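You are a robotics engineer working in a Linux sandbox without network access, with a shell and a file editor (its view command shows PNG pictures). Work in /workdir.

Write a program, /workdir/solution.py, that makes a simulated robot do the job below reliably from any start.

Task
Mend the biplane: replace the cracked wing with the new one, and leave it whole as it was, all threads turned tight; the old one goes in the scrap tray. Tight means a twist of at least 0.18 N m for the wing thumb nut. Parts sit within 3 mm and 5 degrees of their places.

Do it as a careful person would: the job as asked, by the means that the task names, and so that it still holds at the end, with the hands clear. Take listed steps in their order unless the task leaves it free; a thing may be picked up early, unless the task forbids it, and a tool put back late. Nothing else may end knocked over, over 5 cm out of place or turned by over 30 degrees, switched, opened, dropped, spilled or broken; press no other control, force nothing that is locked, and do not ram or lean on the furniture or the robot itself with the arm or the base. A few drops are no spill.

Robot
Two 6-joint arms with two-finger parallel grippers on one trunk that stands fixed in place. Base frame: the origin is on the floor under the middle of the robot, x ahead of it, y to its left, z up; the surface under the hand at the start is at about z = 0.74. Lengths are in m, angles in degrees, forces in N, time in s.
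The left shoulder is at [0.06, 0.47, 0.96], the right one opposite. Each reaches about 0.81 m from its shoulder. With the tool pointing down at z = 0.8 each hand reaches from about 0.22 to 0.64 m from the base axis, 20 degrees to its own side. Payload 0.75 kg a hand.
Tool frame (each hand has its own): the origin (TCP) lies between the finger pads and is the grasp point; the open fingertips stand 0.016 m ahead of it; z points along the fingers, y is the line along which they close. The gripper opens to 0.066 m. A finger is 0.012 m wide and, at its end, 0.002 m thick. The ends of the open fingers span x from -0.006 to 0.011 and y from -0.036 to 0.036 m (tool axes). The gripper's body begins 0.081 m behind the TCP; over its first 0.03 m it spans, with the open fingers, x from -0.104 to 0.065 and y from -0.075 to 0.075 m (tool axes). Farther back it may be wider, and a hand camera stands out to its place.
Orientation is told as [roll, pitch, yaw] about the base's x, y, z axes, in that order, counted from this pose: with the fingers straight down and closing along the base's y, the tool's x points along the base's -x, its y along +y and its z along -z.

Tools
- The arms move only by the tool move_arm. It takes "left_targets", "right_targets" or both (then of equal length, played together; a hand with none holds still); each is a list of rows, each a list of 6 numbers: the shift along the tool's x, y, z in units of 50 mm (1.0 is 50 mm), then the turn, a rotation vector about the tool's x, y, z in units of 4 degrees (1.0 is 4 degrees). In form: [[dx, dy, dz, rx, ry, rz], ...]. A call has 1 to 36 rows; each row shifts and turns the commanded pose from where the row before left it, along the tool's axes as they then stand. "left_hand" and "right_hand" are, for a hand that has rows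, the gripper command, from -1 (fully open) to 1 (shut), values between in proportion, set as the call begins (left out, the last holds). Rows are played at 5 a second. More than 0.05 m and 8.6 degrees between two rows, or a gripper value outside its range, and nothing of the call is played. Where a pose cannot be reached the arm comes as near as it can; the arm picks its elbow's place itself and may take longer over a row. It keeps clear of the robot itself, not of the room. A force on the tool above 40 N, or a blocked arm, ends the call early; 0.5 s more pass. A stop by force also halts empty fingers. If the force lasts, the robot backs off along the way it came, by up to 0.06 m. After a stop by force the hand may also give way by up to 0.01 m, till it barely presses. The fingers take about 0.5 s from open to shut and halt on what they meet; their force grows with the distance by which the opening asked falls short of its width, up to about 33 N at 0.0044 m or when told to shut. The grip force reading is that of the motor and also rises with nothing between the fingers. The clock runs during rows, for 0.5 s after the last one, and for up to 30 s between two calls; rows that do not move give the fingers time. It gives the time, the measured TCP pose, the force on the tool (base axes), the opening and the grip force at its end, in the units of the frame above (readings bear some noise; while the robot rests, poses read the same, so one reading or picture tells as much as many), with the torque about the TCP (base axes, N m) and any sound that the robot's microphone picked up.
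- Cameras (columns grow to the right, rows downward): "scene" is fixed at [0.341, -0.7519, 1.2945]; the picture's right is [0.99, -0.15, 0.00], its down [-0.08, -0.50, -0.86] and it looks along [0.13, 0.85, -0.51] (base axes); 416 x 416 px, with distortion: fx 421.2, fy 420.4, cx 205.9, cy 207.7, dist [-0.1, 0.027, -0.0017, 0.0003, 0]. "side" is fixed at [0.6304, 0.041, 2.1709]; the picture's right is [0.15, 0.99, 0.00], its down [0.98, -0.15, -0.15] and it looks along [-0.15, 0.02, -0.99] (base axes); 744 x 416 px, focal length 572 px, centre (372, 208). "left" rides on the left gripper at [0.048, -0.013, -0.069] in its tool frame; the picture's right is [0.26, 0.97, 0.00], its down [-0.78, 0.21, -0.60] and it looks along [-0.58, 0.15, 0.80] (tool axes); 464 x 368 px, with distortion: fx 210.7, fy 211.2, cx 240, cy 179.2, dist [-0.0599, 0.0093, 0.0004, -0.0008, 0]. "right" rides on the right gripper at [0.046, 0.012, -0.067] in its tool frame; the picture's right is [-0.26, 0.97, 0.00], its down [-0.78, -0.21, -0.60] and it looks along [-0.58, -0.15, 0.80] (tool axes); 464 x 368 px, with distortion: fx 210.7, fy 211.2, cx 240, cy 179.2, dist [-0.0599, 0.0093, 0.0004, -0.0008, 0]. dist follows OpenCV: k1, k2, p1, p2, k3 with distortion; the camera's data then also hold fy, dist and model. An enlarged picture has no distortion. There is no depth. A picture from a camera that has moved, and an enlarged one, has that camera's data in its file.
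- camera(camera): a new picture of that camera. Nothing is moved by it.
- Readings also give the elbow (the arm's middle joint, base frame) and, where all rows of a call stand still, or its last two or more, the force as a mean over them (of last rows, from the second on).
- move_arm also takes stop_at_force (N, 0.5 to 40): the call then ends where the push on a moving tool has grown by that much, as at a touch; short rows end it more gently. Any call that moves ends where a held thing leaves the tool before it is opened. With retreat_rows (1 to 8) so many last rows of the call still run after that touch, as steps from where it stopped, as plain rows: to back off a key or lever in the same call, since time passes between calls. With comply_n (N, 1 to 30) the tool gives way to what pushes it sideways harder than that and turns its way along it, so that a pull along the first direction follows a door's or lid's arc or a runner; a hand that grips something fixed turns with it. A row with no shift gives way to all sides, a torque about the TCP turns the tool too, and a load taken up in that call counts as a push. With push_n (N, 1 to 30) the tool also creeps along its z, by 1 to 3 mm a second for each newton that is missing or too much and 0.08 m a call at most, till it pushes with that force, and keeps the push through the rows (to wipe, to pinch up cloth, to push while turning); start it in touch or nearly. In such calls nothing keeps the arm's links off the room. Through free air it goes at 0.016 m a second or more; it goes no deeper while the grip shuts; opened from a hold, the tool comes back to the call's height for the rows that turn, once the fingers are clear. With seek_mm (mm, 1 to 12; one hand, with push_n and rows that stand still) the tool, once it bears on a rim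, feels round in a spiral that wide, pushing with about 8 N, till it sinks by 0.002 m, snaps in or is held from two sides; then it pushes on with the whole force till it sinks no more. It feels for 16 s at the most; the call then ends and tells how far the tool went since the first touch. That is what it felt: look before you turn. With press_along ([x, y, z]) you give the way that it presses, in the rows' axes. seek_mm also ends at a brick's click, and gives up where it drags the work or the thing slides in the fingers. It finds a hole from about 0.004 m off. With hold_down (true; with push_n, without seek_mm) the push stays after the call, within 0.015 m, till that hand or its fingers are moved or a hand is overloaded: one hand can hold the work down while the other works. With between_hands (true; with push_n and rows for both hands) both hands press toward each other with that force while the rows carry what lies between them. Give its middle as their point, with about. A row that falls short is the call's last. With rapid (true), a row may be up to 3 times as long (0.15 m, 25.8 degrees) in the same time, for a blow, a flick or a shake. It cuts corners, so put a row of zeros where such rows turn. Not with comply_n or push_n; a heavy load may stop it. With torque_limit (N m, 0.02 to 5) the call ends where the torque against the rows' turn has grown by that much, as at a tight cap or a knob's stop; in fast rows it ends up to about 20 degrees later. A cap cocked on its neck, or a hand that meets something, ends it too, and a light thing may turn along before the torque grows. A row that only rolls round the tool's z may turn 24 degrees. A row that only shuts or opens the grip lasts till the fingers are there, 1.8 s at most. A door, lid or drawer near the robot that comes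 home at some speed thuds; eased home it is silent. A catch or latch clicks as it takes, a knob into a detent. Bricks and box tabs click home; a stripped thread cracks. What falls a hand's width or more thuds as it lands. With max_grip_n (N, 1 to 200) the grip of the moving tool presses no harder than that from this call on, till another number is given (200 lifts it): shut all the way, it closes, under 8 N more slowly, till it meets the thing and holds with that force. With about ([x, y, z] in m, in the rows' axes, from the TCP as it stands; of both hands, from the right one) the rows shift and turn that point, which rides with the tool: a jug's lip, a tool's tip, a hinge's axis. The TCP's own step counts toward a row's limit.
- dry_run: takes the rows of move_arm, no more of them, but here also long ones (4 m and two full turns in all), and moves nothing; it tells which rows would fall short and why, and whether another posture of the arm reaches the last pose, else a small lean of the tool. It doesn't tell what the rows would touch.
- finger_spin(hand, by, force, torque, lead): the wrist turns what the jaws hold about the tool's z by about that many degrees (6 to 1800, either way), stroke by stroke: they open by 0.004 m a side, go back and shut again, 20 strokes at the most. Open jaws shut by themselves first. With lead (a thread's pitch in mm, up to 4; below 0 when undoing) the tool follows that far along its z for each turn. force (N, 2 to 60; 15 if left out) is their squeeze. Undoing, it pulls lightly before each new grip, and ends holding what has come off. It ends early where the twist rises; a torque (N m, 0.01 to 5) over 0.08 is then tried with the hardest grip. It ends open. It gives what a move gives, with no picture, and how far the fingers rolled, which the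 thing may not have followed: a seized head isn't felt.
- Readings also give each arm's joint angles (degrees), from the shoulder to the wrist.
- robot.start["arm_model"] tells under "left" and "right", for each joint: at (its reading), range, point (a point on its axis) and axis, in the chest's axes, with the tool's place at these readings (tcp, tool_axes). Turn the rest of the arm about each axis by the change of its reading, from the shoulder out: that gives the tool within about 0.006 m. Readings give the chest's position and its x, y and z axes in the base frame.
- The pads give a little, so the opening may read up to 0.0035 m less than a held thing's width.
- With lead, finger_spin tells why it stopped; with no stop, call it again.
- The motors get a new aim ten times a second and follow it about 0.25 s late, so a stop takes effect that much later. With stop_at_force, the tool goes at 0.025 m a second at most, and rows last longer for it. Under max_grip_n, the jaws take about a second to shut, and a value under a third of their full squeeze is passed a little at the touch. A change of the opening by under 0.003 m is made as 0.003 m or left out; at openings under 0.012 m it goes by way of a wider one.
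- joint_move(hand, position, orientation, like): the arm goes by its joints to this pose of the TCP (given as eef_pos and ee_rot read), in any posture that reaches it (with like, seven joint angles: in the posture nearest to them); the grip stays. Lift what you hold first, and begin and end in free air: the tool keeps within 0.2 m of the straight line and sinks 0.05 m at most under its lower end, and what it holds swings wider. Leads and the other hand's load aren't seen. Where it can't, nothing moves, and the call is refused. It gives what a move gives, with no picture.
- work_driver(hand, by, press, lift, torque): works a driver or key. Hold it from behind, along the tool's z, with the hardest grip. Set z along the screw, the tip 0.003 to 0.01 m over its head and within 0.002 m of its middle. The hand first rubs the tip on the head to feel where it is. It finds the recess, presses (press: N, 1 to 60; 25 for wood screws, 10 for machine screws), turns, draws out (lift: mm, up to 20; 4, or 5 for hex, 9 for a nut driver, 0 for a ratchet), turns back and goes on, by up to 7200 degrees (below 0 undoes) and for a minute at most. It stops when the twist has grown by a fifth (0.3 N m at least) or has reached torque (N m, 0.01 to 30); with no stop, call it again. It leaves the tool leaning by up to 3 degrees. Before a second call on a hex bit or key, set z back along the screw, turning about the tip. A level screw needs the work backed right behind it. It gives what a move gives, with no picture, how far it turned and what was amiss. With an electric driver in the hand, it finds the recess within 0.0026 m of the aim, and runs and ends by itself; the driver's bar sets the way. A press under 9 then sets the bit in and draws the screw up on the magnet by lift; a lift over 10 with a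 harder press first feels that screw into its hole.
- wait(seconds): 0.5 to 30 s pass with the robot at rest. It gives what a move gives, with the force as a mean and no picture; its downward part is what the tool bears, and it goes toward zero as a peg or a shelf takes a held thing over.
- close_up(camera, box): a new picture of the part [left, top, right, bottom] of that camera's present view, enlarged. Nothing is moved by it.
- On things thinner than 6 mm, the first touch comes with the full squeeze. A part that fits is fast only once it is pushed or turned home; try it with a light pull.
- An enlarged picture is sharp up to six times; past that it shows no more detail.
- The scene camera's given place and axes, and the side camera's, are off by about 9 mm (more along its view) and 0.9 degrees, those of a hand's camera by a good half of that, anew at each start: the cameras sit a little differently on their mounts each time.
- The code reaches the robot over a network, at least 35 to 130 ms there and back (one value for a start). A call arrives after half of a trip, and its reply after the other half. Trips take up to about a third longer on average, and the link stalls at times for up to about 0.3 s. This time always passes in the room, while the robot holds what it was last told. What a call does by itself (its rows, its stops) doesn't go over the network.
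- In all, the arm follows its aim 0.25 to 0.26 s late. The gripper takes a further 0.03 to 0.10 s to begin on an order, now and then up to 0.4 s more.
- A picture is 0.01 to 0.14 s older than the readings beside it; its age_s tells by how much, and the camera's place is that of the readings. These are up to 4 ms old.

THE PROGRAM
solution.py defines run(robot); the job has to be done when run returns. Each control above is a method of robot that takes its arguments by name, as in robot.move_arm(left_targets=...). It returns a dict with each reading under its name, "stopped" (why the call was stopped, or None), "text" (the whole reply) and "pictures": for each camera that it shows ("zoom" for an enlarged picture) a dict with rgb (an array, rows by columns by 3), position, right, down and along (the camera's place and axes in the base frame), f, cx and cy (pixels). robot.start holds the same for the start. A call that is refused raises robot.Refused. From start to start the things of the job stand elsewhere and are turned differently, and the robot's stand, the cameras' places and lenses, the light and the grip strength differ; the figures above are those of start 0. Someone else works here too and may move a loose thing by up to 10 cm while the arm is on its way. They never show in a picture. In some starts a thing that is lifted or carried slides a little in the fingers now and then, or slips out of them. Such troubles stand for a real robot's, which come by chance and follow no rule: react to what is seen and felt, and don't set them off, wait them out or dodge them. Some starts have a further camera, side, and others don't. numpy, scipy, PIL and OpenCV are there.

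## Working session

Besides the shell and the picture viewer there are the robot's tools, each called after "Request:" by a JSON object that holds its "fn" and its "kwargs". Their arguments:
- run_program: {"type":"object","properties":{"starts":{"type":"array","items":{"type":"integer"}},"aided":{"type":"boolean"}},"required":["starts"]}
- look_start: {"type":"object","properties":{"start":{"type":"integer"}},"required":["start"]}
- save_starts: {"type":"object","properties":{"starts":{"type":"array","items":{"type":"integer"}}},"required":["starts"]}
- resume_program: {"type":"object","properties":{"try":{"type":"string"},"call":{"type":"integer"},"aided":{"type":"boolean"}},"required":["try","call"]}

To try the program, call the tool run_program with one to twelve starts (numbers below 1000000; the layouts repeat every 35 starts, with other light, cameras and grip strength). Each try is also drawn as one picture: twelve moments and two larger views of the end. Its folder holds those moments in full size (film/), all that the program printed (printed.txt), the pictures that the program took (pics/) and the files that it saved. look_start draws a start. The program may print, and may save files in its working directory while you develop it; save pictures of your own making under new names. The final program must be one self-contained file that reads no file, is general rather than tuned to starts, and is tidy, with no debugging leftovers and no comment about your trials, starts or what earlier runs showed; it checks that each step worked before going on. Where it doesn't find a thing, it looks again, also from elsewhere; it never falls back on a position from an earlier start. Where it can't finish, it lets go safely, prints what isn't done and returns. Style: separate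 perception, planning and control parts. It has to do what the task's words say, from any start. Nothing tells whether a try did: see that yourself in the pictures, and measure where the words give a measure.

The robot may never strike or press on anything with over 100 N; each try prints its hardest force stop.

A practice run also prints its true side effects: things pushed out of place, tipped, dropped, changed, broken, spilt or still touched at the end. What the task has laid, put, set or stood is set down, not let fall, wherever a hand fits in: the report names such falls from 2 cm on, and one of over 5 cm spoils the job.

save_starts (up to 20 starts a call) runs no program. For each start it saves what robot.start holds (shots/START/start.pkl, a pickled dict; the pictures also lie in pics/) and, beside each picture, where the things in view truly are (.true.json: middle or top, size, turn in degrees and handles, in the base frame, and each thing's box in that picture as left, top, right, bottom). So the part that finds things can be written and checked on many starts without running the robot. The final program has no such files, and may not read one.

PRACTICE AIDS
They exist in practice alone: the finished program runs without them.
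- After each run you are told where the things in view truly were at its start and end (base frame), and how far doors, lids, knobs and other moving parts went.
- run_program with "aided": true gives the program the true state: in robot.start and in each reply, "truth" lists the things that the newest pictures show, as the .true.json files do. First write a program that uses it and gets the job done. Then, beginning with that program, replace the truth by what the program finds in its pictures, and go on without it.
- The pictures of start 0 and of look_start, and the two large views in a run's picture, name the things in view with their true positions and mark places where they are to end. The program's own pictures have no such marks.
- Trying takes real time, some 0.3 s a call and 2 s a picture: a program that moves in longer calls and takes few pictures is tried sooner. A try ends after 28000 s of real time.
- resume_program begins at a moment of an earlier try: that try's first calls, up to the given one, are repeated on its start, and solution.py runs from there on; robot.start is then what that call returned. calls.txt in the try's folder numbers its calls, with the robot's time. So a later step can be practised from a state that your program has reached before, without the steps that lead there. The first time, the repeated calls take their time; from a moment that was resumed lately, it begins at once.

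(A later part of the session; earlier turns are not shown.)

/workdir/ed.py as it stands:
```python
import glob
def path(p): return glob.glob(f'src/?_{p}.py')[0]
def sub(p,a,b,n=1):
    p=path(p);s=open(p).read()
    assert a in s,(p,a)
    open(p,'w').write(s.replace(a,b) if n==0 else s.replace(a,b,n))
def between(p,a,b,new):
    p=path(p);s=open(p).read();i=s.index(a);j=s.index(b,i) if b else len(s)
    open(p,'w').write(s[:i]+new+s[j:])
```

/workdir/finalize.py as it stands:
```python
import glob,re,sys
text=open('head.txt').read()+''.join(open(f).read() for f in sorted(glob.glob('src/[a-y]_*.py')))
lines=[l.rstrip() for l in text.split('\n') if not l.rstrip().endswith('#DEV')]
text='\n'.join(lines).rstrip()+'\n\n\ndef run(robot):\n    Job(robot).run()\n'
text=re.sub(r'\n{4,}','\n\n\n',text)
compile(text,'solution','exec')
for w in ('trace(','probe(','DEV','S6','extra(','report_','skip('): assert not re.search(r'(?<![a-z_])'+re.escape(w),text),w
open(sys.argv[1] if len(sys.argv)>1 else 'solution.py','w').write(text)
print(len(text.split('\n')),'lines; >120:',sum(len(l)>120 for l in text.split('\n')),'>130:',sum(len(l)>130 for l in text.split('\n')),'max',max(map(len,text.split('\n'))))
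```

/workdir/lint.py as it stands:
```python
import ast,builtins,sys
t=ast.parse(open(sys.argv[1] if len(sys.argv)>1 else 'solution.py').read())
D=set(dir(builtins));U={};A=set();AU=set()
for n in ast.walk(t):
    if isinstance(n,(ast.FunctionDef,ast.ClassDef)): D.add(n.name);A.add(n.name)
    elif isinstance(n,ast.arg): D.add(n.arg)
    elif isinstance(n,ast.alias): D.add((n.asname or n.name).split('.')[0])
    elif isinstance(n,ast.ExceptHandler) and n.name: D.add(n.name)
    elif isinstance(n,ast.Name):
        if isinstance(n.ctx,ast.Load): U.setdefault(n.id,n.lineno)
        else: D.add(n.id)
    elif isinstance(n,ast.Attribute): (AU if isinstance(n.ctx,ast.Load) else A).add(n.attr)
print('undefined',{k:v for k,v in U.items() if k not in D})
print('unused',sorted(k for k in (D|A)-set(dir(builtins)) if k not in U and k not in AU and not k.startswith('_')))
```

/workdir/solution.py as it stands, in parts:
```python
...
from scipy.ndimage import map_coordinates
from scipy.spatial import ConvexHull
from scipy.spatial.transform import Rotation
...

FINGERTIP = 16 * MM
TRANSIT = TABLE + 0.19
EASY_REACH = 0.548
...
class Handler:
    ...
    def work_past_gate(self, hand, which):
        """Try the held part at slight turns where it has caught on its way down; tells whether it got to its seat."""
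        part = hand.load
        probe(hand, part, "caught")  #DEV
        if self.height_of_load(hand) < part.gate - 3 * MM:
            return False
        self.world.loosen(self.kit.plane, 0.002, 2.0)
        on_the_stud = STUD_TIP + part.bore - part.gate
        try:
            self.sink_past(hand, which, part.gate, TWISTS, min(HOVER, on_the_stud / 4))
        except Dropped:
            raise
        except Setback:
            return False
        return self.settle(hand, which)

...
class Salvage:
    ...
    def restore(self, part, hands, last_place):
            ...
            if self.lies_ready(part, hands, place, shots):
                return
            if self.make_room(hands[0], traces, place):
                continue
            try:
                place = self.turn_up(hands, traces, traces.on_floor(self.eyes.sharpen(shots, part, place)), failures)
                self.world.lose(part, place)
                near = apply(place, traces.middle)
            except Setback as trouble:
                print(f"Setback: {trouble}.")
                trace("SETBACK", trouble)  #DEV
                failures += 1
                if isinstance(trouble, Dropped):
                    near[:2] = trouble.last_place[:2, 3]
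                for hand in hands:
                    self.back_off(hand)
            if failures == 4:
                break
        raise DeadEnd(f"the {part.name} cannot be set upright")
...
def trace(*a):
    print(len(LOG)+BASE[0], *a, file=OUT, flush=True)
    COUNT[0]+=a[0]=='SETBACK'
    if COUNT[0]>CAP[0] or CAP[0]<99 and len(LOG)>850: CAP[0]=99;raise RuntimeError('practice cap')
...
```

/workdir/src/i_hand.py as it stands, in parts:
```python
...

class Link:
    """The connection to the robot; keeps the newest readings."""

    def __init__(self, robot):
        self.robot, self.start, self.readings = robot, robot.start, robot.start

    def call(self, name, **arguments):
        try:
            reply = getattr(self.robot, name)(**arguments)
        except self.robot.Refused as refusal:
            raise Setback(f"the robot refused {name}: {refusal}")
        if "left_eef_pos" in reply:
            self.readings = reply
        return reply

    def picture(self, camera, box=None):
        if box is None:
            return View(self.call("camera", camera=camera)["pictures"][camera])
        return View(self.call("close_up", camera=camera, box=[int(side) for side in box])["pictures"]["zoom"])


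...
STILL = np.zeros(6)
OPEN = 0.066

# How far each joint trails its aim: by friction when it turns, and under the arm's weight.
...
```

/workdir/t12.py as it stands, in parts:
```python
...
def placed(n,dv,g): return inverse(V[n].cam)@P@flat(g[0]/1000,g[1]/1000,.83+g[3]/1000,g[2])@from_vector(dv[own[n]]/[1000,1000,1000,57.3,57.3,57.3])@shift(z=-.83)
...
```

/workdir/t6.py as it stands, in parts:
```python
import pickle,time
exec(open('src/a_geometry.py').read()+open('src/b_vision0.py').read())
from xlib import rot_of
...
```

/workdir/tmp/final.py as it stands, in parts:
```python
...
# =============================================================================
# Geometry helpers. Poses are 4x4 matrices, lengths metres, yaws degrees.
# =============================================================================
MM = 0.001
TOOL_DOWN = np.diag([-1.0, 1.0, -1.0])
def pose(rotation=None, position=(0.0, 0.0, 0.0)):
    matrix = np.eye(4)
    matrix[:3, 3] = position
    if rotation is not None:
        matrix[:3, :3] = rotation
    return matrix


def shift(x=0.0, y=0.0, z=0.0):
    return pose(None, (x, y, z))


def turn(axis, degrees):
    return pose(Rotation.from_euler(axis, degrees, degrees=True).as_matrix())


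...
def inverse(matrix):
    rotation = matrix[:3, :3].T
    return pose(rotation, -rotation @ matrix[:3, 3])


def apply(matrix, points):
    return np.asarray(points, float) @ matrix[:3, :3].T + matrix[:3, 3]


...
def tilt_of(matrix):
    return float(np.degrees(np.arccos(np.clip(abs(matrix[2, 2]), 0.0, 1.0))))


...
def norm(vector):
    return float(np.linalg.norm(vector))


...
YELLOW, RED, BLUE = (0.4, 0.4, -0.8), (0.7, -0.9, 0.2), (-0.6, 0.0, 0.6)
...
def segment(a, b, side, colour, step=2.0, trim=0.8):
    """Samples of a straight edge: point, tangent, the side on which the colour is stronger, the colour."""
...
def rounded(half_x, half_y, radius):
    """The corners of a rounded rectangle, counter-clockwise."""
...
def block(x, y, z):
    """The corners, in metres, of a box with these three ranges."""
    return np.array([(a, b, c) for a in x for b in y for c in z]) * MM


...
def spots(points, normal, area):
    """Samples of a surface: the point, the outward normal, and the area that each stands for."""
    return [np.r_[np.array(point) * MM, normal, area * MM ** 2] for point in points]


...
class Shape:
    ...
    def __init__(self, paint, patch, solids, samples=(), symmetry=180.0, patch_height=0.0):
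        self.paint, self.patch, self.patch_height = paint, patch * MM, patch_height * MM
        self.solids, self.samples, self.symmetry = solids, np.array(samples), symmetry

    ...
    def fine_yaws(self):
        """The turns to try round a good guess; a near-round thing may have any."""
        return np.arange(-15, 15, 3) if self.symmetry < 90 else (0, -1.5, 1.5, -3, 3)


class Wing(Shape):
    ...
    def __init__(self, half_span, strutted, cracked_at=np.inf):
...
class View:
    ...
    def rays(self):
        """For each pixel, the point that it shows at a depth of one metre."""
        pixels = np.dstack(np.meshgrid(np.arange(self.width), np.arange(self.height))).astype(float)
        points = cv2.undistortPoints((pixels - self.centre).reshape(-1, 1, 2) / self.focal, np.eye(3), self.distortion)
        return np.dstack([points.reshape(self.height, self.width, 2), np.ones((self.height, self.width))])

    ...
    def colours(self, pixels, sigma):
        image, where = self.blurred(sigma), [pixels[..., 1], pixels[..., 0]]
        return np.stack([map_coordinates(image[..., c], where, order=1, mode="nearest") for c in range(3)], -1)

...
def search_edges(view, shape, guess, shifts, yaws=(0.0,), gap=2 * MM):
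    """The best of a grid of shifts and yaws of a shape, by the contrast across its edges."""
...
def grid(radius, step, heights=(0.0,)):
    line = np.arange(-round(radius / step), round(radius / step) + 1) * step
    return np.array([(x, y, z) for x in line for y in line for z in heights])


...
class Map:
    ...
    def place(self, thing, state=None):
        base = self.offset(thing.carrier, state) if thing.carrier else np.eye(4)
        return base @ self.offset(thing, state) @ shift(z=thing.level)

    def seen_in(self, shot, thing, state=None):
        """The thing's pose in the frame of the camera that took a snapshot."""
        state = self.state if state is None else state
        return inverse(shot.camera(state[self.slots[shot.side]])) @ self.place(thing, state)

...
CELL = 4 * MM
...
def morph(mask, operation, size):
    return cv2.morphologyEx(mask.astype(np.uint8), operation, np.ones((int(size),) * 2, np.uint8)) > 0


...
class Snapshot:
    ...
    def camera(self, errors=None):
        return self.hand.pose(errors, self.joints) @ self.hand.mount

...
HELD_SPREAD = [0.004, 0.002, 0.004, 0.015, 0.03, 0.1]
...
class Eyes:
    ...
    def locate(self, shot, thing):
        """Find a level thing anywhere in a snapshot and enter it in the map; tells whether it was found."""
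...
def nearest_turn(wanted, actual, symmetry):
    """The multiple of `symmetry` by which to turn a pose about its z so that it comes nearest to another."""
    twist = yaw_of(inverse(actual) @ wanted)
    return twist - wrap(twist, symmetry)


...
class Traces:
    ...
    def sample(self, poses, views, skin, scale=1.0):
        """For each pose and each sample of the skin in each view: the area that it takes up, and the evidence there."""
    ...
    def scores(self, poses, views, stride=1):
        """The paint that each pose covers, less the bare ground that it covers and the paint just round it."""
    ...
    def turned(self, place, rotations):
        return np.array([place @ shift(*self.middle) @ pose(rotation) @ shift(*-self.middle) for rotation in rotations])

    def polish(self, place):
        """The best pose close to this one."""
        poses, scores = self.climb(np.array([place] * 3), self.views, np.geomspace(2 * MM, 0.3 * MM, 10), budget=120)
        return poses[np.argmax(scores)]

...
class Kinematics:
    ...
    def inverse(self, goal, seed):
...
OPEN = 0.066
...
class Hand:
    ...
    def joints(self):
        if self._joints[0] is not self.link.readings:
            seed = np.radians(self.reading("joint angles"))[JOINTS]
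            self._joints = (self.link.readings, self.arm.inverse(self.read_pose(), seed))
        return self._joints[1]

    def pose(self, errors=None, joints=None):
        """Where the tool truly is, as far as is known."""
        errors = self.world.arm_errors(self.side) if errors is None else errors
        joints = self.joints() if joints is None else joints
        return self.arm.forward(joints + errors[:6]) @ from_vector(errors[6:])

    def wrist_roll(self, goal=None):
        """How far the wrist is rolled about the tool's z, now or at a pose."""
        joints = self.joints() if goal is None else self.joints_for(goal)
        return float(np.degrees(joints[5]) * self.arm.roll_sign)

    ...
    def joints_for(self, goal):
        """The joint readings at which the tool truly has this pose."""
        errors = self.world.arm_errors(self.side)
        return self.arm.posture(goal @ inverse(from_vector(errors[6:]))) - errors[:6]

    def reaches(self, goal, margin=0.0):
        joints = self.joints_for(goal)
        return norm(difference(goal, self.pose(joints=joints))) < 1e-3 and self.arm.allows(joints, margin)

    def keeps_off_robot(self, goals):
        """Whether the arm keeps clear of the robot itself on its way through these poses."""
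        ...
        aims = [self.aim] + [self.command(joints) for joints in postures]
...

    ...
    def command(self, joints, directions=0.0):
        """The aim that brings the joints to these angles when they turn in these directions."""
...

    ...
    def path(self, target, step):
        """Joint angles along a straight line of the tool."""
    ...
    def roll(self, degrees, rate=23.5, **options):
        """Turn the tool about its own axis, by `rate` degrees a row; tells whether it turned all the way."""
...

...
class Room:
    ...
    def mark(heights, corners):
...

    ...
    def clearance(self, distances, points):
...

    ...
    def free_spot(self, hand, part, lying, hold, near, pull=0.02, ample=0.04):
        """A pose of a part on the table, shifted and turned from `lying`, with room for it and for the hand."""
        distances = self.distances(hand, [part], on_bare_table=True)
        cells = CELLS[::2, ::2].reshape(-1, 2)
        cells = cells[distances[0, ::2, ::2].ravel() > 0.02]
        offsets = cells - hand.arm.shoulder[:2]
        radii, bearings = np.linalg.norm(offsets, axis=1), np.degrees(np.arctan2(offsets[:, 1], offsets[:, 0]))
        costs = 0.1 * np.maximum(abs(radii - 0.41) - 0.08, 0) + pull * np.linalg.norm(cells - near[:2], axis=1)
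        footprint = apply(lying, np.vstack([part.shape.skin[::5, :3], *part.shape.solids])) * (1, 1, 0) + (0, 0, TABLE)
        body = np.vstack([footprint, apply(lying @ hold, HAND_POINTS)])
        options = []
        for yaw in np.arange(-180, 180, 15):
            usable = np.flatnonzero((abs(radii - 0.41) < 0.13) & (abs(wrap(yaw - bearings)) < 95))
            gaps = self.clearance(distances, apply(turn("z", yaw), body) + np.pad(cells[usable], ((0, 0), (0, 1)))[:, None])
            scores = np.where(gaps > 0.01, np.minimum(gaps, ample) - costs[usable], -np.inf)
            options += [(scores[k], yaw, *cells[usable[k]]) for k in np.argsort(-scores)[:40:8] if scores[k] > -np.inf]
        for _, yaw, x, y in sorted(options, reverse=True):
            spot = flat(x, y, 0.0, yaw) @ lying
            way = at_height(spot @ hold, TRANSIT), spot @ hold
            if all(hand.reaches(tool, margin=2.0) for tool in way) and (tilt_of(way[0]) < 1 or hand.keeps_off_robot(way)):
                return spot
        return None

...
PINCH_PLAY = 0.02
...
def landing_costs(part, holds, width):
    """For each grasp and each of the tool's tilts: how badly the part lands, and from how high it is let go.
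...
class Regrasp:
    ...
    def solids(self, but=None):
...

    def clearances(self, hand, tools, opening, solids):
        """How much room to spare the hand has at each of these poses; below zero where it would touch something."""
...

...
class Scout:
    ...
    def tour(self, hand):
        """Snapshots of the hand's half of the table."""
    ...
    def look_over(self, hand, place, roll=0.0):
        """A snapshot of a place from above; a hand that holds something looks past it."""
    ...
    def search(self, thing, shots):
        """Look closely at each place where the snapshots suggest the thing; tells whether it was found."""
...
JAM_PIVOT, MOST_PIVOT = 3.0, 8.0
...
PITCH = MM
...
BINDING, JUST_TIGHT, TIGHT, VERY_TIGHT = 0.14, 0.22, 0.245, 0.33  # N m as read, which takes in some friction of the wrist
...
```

```bash
cd /workdir && python3 lint.py tmp/final.py; for f in src/[a-y]_*.py; do awk -v f=$(basename $f .py) 'length>120 && !/#DEV$/ {print f":"NR":"$0}' $f; done
```

```text
undefined {}
unused []
b_kit:39:            corners.append((a * (half_x - radius) + radius * np.cos(angle), b * (half_y - radius) + radius * np.sin(angle)))
b_kit:65:    xs, ys = (np.arange(-half + half / round(half / step) / 2, half, half / round(half / step)) for half in outline.max(0))
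b_kit:76:        along, up = ((np.arange(count) + 0.5) / count for count in (int(length / step) + 1, int((top - bottom) / step) + 1))
b_kit:122:                    edges += segment((a * (62 + b * 3.4), -12.4, 0), (a * (62 + b * 3.4), 12.4, 0), (a * b, 0, 0), YELLOW)
b_kit:133:            skin += spots([(a * (half_span - 18), y, z) for a in (1, -1) for y in range(-15, 16, 6)], (0, 0, facing), -100)
b_kit:137:            solids.append(np.vstack([block((x - 3, x + 3), (-15, 15), (-42, -6)), block((x - 3, x + 3), (-12, 12), (-48, -42))]))
b_kit:141:        edges, self.ribs = (np.array([sample for sample in samples if sample[0] < cracked_at * MM]) for samples in (edges, ribs))
b_kit:142:        super().__init__("yellow", rounded(half_span, 23, 15), solids, edges, 360.0 if np.isfinite(cracked_at) else 180.0)
b_kit:145:        return np.vstack([self.samples, self.ribs[np.linalg.norm(self.ribs[:, :3] - eye, axis=1) < self.RIBS_SHOW_WITHIN]])
b_kit:163:        self.pinches = [((0, 0, z), (np.cos(angle), np.sin(angle), 0), 28) for angle in angles[:6] + np.radians(15) for z in (-4, -6)]
e_chart:102:    """A rough height above the table for each cell: none where it shows bare, much where something pale stands on it."""
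f_eyes:26:            guess = search_edges(shot.view, shape, guess, grid(radius, step, (-2 * step, 0, 2 * step)), np.arange(-8, 9, 2), step)
f_eyes:80:        trials = [(np.zeros((1, 3)), 0, 0, HELD_SPREAD)] + [(slides, pitch, 0, HELD_SPREAD) for pitch in (0, 4, -4, 8, -8, 14, -14)]
f_eyes:127:        return any(norm(self.world.place(thing)[:3, 3] - place[:3, 3]) < 6 * MM for thing in others if thing is not self.kit.plane)
f_eyes:143:            fit.placed = fit.placed @ turn("z", nearest_turn(self.world.seen_in(shot, mark), fit.placed, mark.shape.symmetry))
f_eyes:167:        """Enter a part near a guess if it lies level and the right way up, loose or on the stud; tells whether it does."""
g_fallen:17:    solids = {thing: [apply(world.seen_in(shot, thing), solid) for solid in thing.shape.solids] for thing in world.known}
g_fallen:51:            points = (self.middle + scale * (skin[:, :3] - self.middle)).astype(np.float32) @ turned + placed[:, None, :3, 3]
g_fallen:62:        beyond = 2 * (halo_areas * np.maximum(halo_values, 0)).sum(1) - (np.maximum(areas, 0) * np.maximum(values, 0)).sum(1)
g_fallen:93:            _, patches, sizes, _ = cv2.connectedComponentsWithStats(morph(evidence > 0.5, cv2.MORPH_OPEN, 2).astype(np.uint8))
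g_fallen:99:                points += list((camera[:3, 3] - rays * (drops / np.minimum(rays[:, 2], -0.05))[:, None])[rays[:, 2] < -0.35])
g_fallen:115:            moves = self.random.normal(size=(len(poses) * tries, 6)) * step * (self.random.random((len(poses) * tries, 6)) < 0.6)
g_fallen:117:            turns = np.where(level[:, None], ups * moves[:, 5:] / (abs(ups) @ self.radii)[:, None], moves[:, 3:] / self.radii)
g_fallen:150:        poses = np.array([turn("z", yaw) @ pose(rest) @ shift(*-self.middle) for yaw in np.arange(0, 360, 10).repeat(2)])
g_fallen:163:            guess = search_edges(view, self.part.shape, inverse(camera) @ place, grid(4 * MM, MM), self.part.shape.fine_yaws(), MM)
g_fallen:175:        leaning = [self.polish(option) for option in self.turned(self.polish(poses[np.argmax(scores)]), [np.eye(3), TOOL_DOWN])]
i_hand:108:        postures = list(np.linspace(self.joints(), self.joints_for(goals[0]), 10)) + [self.joints_for(goal) for goal in goals[1:]]
i_hand:265:        aims = [self.command(joints + shoulder * angle * t, shoulder * np.sign(angle)) for t in (0.0, 0.25, 0.5, 0.75, 1.0, 1.0)]
i_hand:269:        """Lean straight down with about this force, from the posture of these joint angles; the wrist keeps its roll."""
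j_plan:56:        return CELL * np.array([cv2.distanceTransform((heights <= level).astype(np.uint8), cv2.DIST_L2, 5) for level in self.LEVELS])
j_plan:82:        distances = self.distances(hand, [thing for thing in self.world.known if thing is part or thing.carrier or thing is part.carrier])
j_plan:106:            gaps = self.clearance(distances, apply(turn("z", yaw), body) + np.pad(cells[usable], ((0, 0), (0, 1)))[:, None])
j_plan:112:            if all(hand.reaches(tool, margin=2.0) for tool in way) and (tilt_of(way[0]) < 1 or hand.keeps_off_robot(way)):
k_regrasp:31:    """The tool's poses in a part's frame that close the fingers on a point, `skew` off a direction; and their depths."""
k_regrasp:42:    middle = np.average([solid.mean(0) for solid in shape.solids], 0, [ConvexHull(solid).volume for solid in shape.solids])
k_regrasp:72:        return self.room.fixtures + [apply(self.world.place(thing), solid) for thing in things for solid in thing.shape.solids]
k_regrasp:89:            holds, depths, leans, opening = holds[leans < 56], depths[leans < 56], leans[leans < 56], width * MM + PINCH_PLAY
k_regrasp:95:                          - 150 * norm(np.array(point) * MM - middle) - landing_costs(part, holds, width * MM)[0].min(1))
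k_regrasp:96:                options += [(score, hold, width * MM) for score, hold in zip(scores[gaps > 0], holds[gaps > 0]) if score > -np.inf]
l_scout:57:                if any(self.eyes.locate(self.look_over(looker, guess, roll), thing) for roll in (0.0, 50.0 * looker.sign)):
l_scout:65:        if not any(self.search(thing, self.tour(looker)) for looker in sorted(self.hands, key=lambda other: other is not hand)):
m_work:162:            if tilt_of(hand.load_pose) > MOST_PIVOT and self.taken_from.get(part) is not None and self.misses.get(catch):
n_nut:9:BINDING, JUST_TIGHT, TIGHT, VERY_TIGHT = 0.14, 0.22, 0.245, 0.33  # N m as read, which takes in some friction of the wrist
n_nut:29:        self.nut.level = np.clip(self.nut.level - PITCH * (hand.wrist_roll() - start) / 360, self.nut.seat, self.nut.gate)
p_salvage:20:        """The view of a snapshot round a point: enlarged if what is there is small, unless that washes out its colours."""
p_salvage:156:            if distance < 0.03 and hand.reaches(tools[0]) and self.plans.clearances(hand, shift(z=2 * MM) @ tools, OPEN, own).min() > 0:
```

```bash
cd /workdir && cp -r src old/src_ctx8 && cat > tmp/e11.py <<'EOF'
import textwrap
R={
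'b_kit:39':'''corners.append((a * (half_x - radius) + radius * np.cos(angle),
                b * (half_y - radius) + radius * np.sin(angle)))''',
'b_kit:65':'''xs, ys = (np.arange(-half + half / round(half / step) / 2, half, half / round(half / step))
          for half in outline.max(0))''',
'b_kit:76':'''counts = int(length / step) + 1, int((top - bottom) / step) + 1
along, up = ((np.arange(count) + 0.5) / count for count in counts)''',
'b_kit:122':'''slot_side = a * (62 + b * 3.4)
edges += segment((slot_side, -12.4, 0), (slot_side, 12.4, 0), (a * b, 0, 0), YELLOW)''',
'b_kit:133':'''stripes = [(a * (half_span - 18), y, z) for a in (1, -1) for y in range(-15, 16, 6)]
skin += spots(stripes, (0, 0, facing), -100)''',
'b_kit:137':'''strut, tab = block((x - 3, x + 3), (-15, 15), (-42, -6)), block((x - 3, x + 3), (-12, 12), (-48, -42))
solids.append(np.vstack([strut, tab]))''',
'b_kit:141':'''edges, self.ribs = (np.array([sample for sample in samples if sample[0] < cracked_at * MM])
                    for samples in (edges, ribs))''',
'b_kit:142':'''symmetry = 360.0 if np.isfinite(cracked_at) else 180.0
super().__init__("yellow", rounded(half_span, 23, 15), solids, edges, symmetry)''',
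'b_kit:145':'''close = np.linalg.norm(self.ribs[:, :3] - eye, axis=1) < self.RIBS_SHOW_WITHIN
return np.vstack([self.samples, self.ribs[close]])''',
'b_kit:163':'''self.pinches = [((0, 0, z), (np.cos(angle), np.sin(angle), 0), 28)
                for angle in angles[:6] + np.radians(15) for z in (-4, -6)]''',
'e_chart:102':'''"""A rough height for each cell: none where the table shows bare, much where something pale stands on it."""''',
'f_eyes:26':'''shifts = grid(radius, step, (-2 * step, 0, 2 * step))
guess = search_edges(shot.view, shape, guess, shifts, np.arange(-8, 9, 2), step)''',
'f_eyes:80':'''trials = [(np.zeros((1, 3)), 0, 0, HELD_SPREAD)]
trials += [(slides, pitch, 0, HELD_SPREAD) for pitch in (0, 4, -4, 8, -8, 14, -14)]''',
'f_eyes:127':'''return any(norm(self.world.place(thing)[:3, 3] - place[:3, 3]) < 6 * MM
           for thing in others if thing is not self.kit.plane)''',
'f_eyes:143':'''twist = nearest_turn(self.world.seen_in(shot, mark), fit.placed, mark.shape.symmetry)
fit.placed = fit.placed @ turn("z", twist)''',
'f_eyes:167':'''"""Enter a part near a guess if it lies level and face up, loose or on the stud; tells whether it does."""''',
'g_fallen:17':'''solids = {thing: [apply(world.seen_in(shot, thing), solid) for solid in thing.shape.solids]
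          for thing in world.known}''',
'g_fallen:51':'''scaled = self.middle + scale * (skin[:, :3] - self.middle)
points = scaled.astype(np.float32) @ turned + placed[:, None, :3, 3]''',
'g_fallen:62':'''covered = (np.maximum(areas, 0) * np.maximum(values, 0)).sum(1)
beyond = 2 * (halo_areas * np.maximum(halo_values, 0)).sum(1) - covered''',
'g_fallen:93':'''painted = morph(evidence > 0.5, cv2.MORPH_OPEN, 2).astype(np.uint8)
_, patches, sizes, _ = cv2.connectedComponentsWithStats(painted)''',
'g_fallen:99':'''hits = camera[:3, 3] - rays * (drops / np.minimum(rays[:, 2], -0.05))[:, None]
points += list(hits[rays[:, 2] < -0.35])''',
'g_fallen:115':'''size = len(poses) * tries, 6
moves = self.random.normal(size=size) * step * (self.random.random(size) < 0.6)''',
'g_fallen:117':'''spins = ups * moves[:, 5:] / (abs(ups) @ self.radii)[:, None]
turns = np.where(level[:, None], spins, moves[:, 3:] / self.radii)''',
'g_fallen:150':'''yaws = np.arange(0, 360, 10).repeat(2)
poses = np.array([turn("z", yaw) @ pose(rest) @ shift(*-self.middle) for yaw in yaws])''',
'g_fallen:163':'''guess = inverse(camera) @ place
guess = search_edges(view, self.part.shape, guess, grid(4 * MM, MM), self.part.shape.fine_yaws(), MM)''',
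'g_fallen:175':'''either_way_up = self.turned(self.polish(poses[np.argmax(scores)]), [np.eye(3), TOOL_DOWN])
leaning = [self.polish(option) for option in either_way_up]''',
'i_hand:108':'''postures = list(np.linspace(self.joints(), self.joints_for(goals[0]), 10))
postures += [self.joints_for(goal) for goal in goals[1:]]''',
'i_hand:265':'''aims = [self.command(joints + shoulder * angle * t, shoulder * np.sign(angle))
        for t in (0.0, 0.25, 0.5, 0.75, 1.0, 1.0)]''',
'i_hand:269':'''"""Lean straight down with about this force, from the posture of these joints; the wrist keeps its roll."""''',
'j_plan:56':'''return CELL * np.array([cv2.distanceTransform((heights <= level).astype(np.uint8), cv2.DIST_L2, 5)
                        for level in self.LEVELS])''',
'j_plan:82':'''at_hand = [thing for thing in self.world.known if thing is part or thing.carrier or thing is part.carrier]
distances = self.distances(hand, at_hand)''',
'j_plan:106':'''offsets = np.pad(cells[usable], ((0, 0), (0, 1)))
gaps = self.clearance(distances, apply(turn("z", yaw), body) + offsets[:, None])''',
'j_plan:112':'''reached = all(hand.reaches(tool, margin=2.0) for tool in way)
if reached and (tilt_of(way[0]) < 1 or hand.keeps_off_robot(way)):''',
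'k_regrasp:31':'''"""The tool's poses in a part's frame that pinch a point, `skew` off a direction; and their depths."""''',
'k_regrasp:42':'''volumes = [ConvexHull(solid).volume for solid in shape.solids]
middle = np.average([solid.mean(0) for solid in shape.solids], 0, volumes)''',
'k_regrasp:72':'''solids = [apply(self.world.place(thing), solid) for thing in things for solid in thing.shape.solids]
return self.room.fixtures + solids''',
'k_regrasp:89':'''holds, depths, leans = (values[leans < 56] for values in (holds, depths, leans))
opening = width * MM + PINCH_PLAY''',
'k_regrasp:95':'''- 150 * norm(np.array(point) * MM - middle)
- landing_costs(part, holds, width * MM)[0].min(1))''',
'k_regrasp:96':'''usable = (gaps > 0) & np.isfinite(scores)
options += [(score, hold, width * MM) for score, hold in zip(scores[usable], holds[usable])]''',
'l_scout:57':'''rolls = 0.0, 50.0 * looker.sign
if any(self.eyes.locate(self.look_over(looker, guess, roll), thing) for roll in rolls):''',
'l_scout:65':'''lookers = sorted(self.hands, key=lambda other: other is not hand)
if not any(self.search(thing, self.tour(looker)) for looker in lookers):''',
'm_work:162':'''can_go_back = self.taken_from.get(part) is not None
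if tilt_of(hand.load_pose) > MOST_PIVOT and can_go_back and self.misses.get(catch):''',
'n_nut:9':'''BINDING, JUST_TIGHT, TIGHT, VERY_TIGHT = 0.14, 0.22, 0.245, 0.33  # N m as read, with some friction of the wrist''',
'n_nut:29':'''level = self.nut.level - PITCH * (hand.wrist_roll() - start) / 360
self.nut.level = np.clip(level, self.nut.seat, self.nut.gate)''',
'p_salvage:20':'''"""A snapshot round a point: enlarged if what is there is small, unless that washes out its colours."""''',
'p_salvage:156':'''if distance >= 0.03 or not hand.reaches(tools[0]):
    continue
if self.plans.clearances(hand, shift(z=2 * MM) @ tools, OPEN, own).min() > 0:''',
}
for key in sorted(R,key=lambda k:(k.split(':')[0],-int(k.split(':')[1]))):
    f,n=key.split(':');p=f'src/{f}.py';L=open(p).read().split('\n');old=L[int(n)-1];assert len(old)>120,key
    L[int(n)-1]=textwrap.indent(R[key],old[:len(old)-len(old.lstrip())]);open(p,'w').write('\n'.join(L))
EOF
python3 tmp/e11.py; sed -i '1s/.*/"""Mends the biplane: the cracked wing goes in the scrap tray, the new one on the plane, and the nut is turned tight./' head.txt
python3 - <<'EOF'
import sys; sys.path.insert(0,'.')
from ed import *
sub('plan','for _, yaw, x, y in sorted(options, reverse=True):','for _, yaw, x, y in sorted(options, reverse=True):')
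sub('geometry','# Geometry helpers. Poses are 4x4 matrices, lengths metres, yaws degrees.','# Geometry helpers; yaws and leans are in degrees')
EOF
python3 finalize.py tmp/final.py; python3 lint.py tmp/final.py; awk 'length>120' tmp/final.py; grep -n '^# [A-Z]' tmp/final.py; sed -n '/def free_spot/,/return None/p' tmp/final.py; grep -n '  # ' tmp/final.py
```

```text
2798 lines; >120: 0 >130: 0 max 120
undefined {}
unused []
24:# Geometry helpers; yaws and leans are in degrees
110:# The kit: shapes of the things, in millimetres. A part's origin is the middle
116:# Weights of red, green and blue under which an edge shows best.
447:# Perception: pictures, and fitting a shape's edges to them
613:# Perception: where the things are, and how far the arms' readings are off
712:# Perception: the table from above, by colour
824:# Perception: finding the things in snapshots
1033:# Perception: a part that may lie any way up, by its paint in several snapshots
1228:# Control: kinematics and motion of one hand
1343:# How far each joint trails its aim: by friction when it turns, and under the arm's weight.
1605:# Planning: grasps, and room on the table
1732:# Planning: how to grip a fallen part so that it can be set down more upright
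1859:# Control: looking round
1949:# Control: handling the parts
2178:# Control: the thumb nut
2345:# Control: passing the cracked wing to the other hand
2386:# Control: finding a part that has fallen or been moved, and setting it upright
2600:# The job
    def free_spot(self, hand, part, lying, hold, near, pull=0.02, ample=0.04):
        """A pose of a part on the table, shifted and turned from `lying`, with room for it and for the hand."""
        distances = self.distances(hand, [part], on_bare_table=True)
        cells = CELLS[::2, ::2].reshape(-1, 2)
        cells = cells[distances[0, ::2, ::2].ravel() > 0.02]
        offsets = cells - hand.arm.shoulder[:2]
        radii, bearings = np.linalg.norm(offsets, axis=1), np.degrees(np.arctan2(offsets[:, 1], offsets[:, 0]))
        costs = 0.1 * np.maximum(abs(radii - 0.41) - 0.08, 0) + pull * np.linalg.norm(cells - near[:2], axis=1)
        footprint = apply(lying, np.vstack([part.shape.skin[::5, :3], *part.shape.solids])) * (1, 1, 0) + (0, 0, TABLE)
        body = np.vstack([footprint, apply(lying @ hold, HAND_POINTS)])
        options = []
        for yaw in np.arange(-180, 180, 15):
            usable = np.flatnonzero((abs(radii - 0.41) < 0.13) & (abs(wrap(yaw - bearings)) < 95))
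            offsets = np.pad(cells[usable], ((0, 0), (0, 1)))
            gaps = self.clearance(distances, apply(turn("z", yaw), body) + offsets[:, None])
            scores = np.where(gaps > 0.01, np.minimum(gaps, ample) - costs[usable], -np.inf)
            options += [(scores[k], yaw, *cells[usable[k]]) for k in np.argsort(-scores)[:40:8] if scores[k] > -np.inf]
        for _, yaw, x, y in sorted(options, reverse=True):
            spot = flat(x, y, 0.0, yaw) @ lying
            way = at_height(spot @ hold, TRANSIT), spot @ hold
            reached = all(hand.reaches(tool, margin=2.0) for tool in way)
            if reached and (tilt_of(way[0]) < 1 or hand.keeps_off_robot(way)):
                return spot
        return None
419:WING_REST = block((-55, 55), (-17, 17), (-20, -6))  # in the frame of the wing that lies on it
1346:JOINT_STIFFNESS, WRIST_STIFFNESS = 220.0, 0.175  # N m a radian, N m a degree
1863:VIEW_MARGIN = 3.0  # keeps the elbow bent: a stretched arm places its camera badly
2183:TURNING_DEPTH = 8 * MM  # keeps the fingertips from rubbing on the wing
2185:BINDING, JUST_TIGHT, TIGHT, VERY_TIGHT = 0.14, 0.22, 0.245, 0.33  # N m as read, with some friction of the wrist
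```

```bash
cd /workdir && cat ed.py; cat > tmp/e12.py <<'EOF'
import sys,os; sys.path.insert(0,'.')
from ed import *
sub('plan','''            offsets = np.pad(cells[usable], ((0, 0), (0, 1)))
            gaps = self.clearance(distances, apply(turn("z", yaw), body) + offsets[:, None])''','''            centres = np.pad(cells[usable], ((0, 0), (0, 1)))
            gaps = self.clearance(distances, apply(turn("z", yaw), body) + centres[:, None])''')
s=open('src/i_hand.py').read();k=s.index('class Link:')
bar='# '+'='*77+'\n'
open('src/b_setbacks.py','w').write(bar+'# What may go wrong\n'+bar+'\n'+s[:k]+'''# A computation that odd data has upset is dealt with like any other step that did not work.
TROUBLES = Setback, ValueError, LookupError, QhullError


''')
open('src/i_hand.py','w').write(s[k:])
sub('geometry','from scipy.spatial import ConvexHull','from scipy.spatial import ConvexHull, QhullError')
sub('hand','OPEN = 0.066\n','')
sub('plan','FINGERTIP = 16 * MM\n','OPEN, FINGERTIP = 66 * MM, 16 * MM\n')
sub('job','''            except Setback as trouble:
                print(f"Setback: {trouble}.")
                trace("SETBACK", trouble,''','''            except TROUBLES as trouble:
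                print(f"Setback: {trouble}.")
                if not isinstance(trouble, Setback): trace("BUG", __import__("traceback").format_exc())  #DEV
                trace("SETBACK", trouble,''')
sub('job','''                except Setback as trouble:
                    print''','''                except TROUBLES as trouble:
                    print''')
sub('job','''            except Setback:
                print("Not done''','''            except TROUBLES:
                print("Not done''')
for a,b in (('j_plan','h_plan'),('k_regrasp','i_regrasp'),('h_arm','j_arm'),('i_hand','k_hand')): os.rename(f'src/{a}.py',f'src/{b}.py')
EOF
python3 tmp/e12.py; ls src; python3 finalize.py; python3 lint.py; python3 -c "import solution" && grep -n '^# [A-Z]' solution.py
```

```text
import glob
def path(p): return glob.glob(f'src/?_{p}.py')[0]
def sub(p,a,b,n=1):
    p=path(p);s=open(p).read()
    assert a in s,(p,a)
    open(p,'w').write(s.replace(a,b) if n==0 else s.replace(a,b,n))
def between(p,a,b,new):
    p=path(p);s=open(p).read();i=s.index(a);j=s.index(b,i) if b else len(s)
    open(p,'w').write(s[:i]+new+s[j:])
a_geometry.py
b_kit.py
b_setbacks.py
c_vision.py
d_map.py
e_chart.py
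f_eyes.py
g_fallen.py
h_plan.py
i_regrasp.py
j_arm.py
k_hand.py
l_scout.py
m_work.py
n_nut.py
o_scrap.py
p_salvage.py
q_job.py
z_dev.py
2805 lines; >120: 0 >130: 0 max 120
undefined {}
unused []
24:# Geometry helpers; yaws and leans are in degrees
110:# The kit: shapes of the things, in millimetres. A part's origin is the middle
116:# Weights of red, green and blue under which an edge shows best.
447:# What may go wrong
473:# A computation that odd data has upset is dealt with like any other step that did not work.
478:# Perception: pictures, and fitting a shape's edges to them
644:# Perception: where the things are, and how far the arms' readings are off
743:# Perception: the table from above, by colour
855:# Perception: finding the things in snapshots
1064:# Perception: a part that may lie any way up, by its paint in several snapshots
1259:# Planning: grasps, and room on the table
1386:# Planning: how to grip a fallen part so that it can be set down more upright
1513:# Control: kinematics and motion of one hand
1604:# How far each joint trails its aim: by friction when it turns, and under the arm's weight.
1866:# Control: looking round
1956:# Control: handling the parts
2185:# Control: the thumb nut
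2352:# Control: passing the cracked wing to the other hand
2393:# Control: finding a part that has fallen or been moved, and setting it upright
2607:# The job
```

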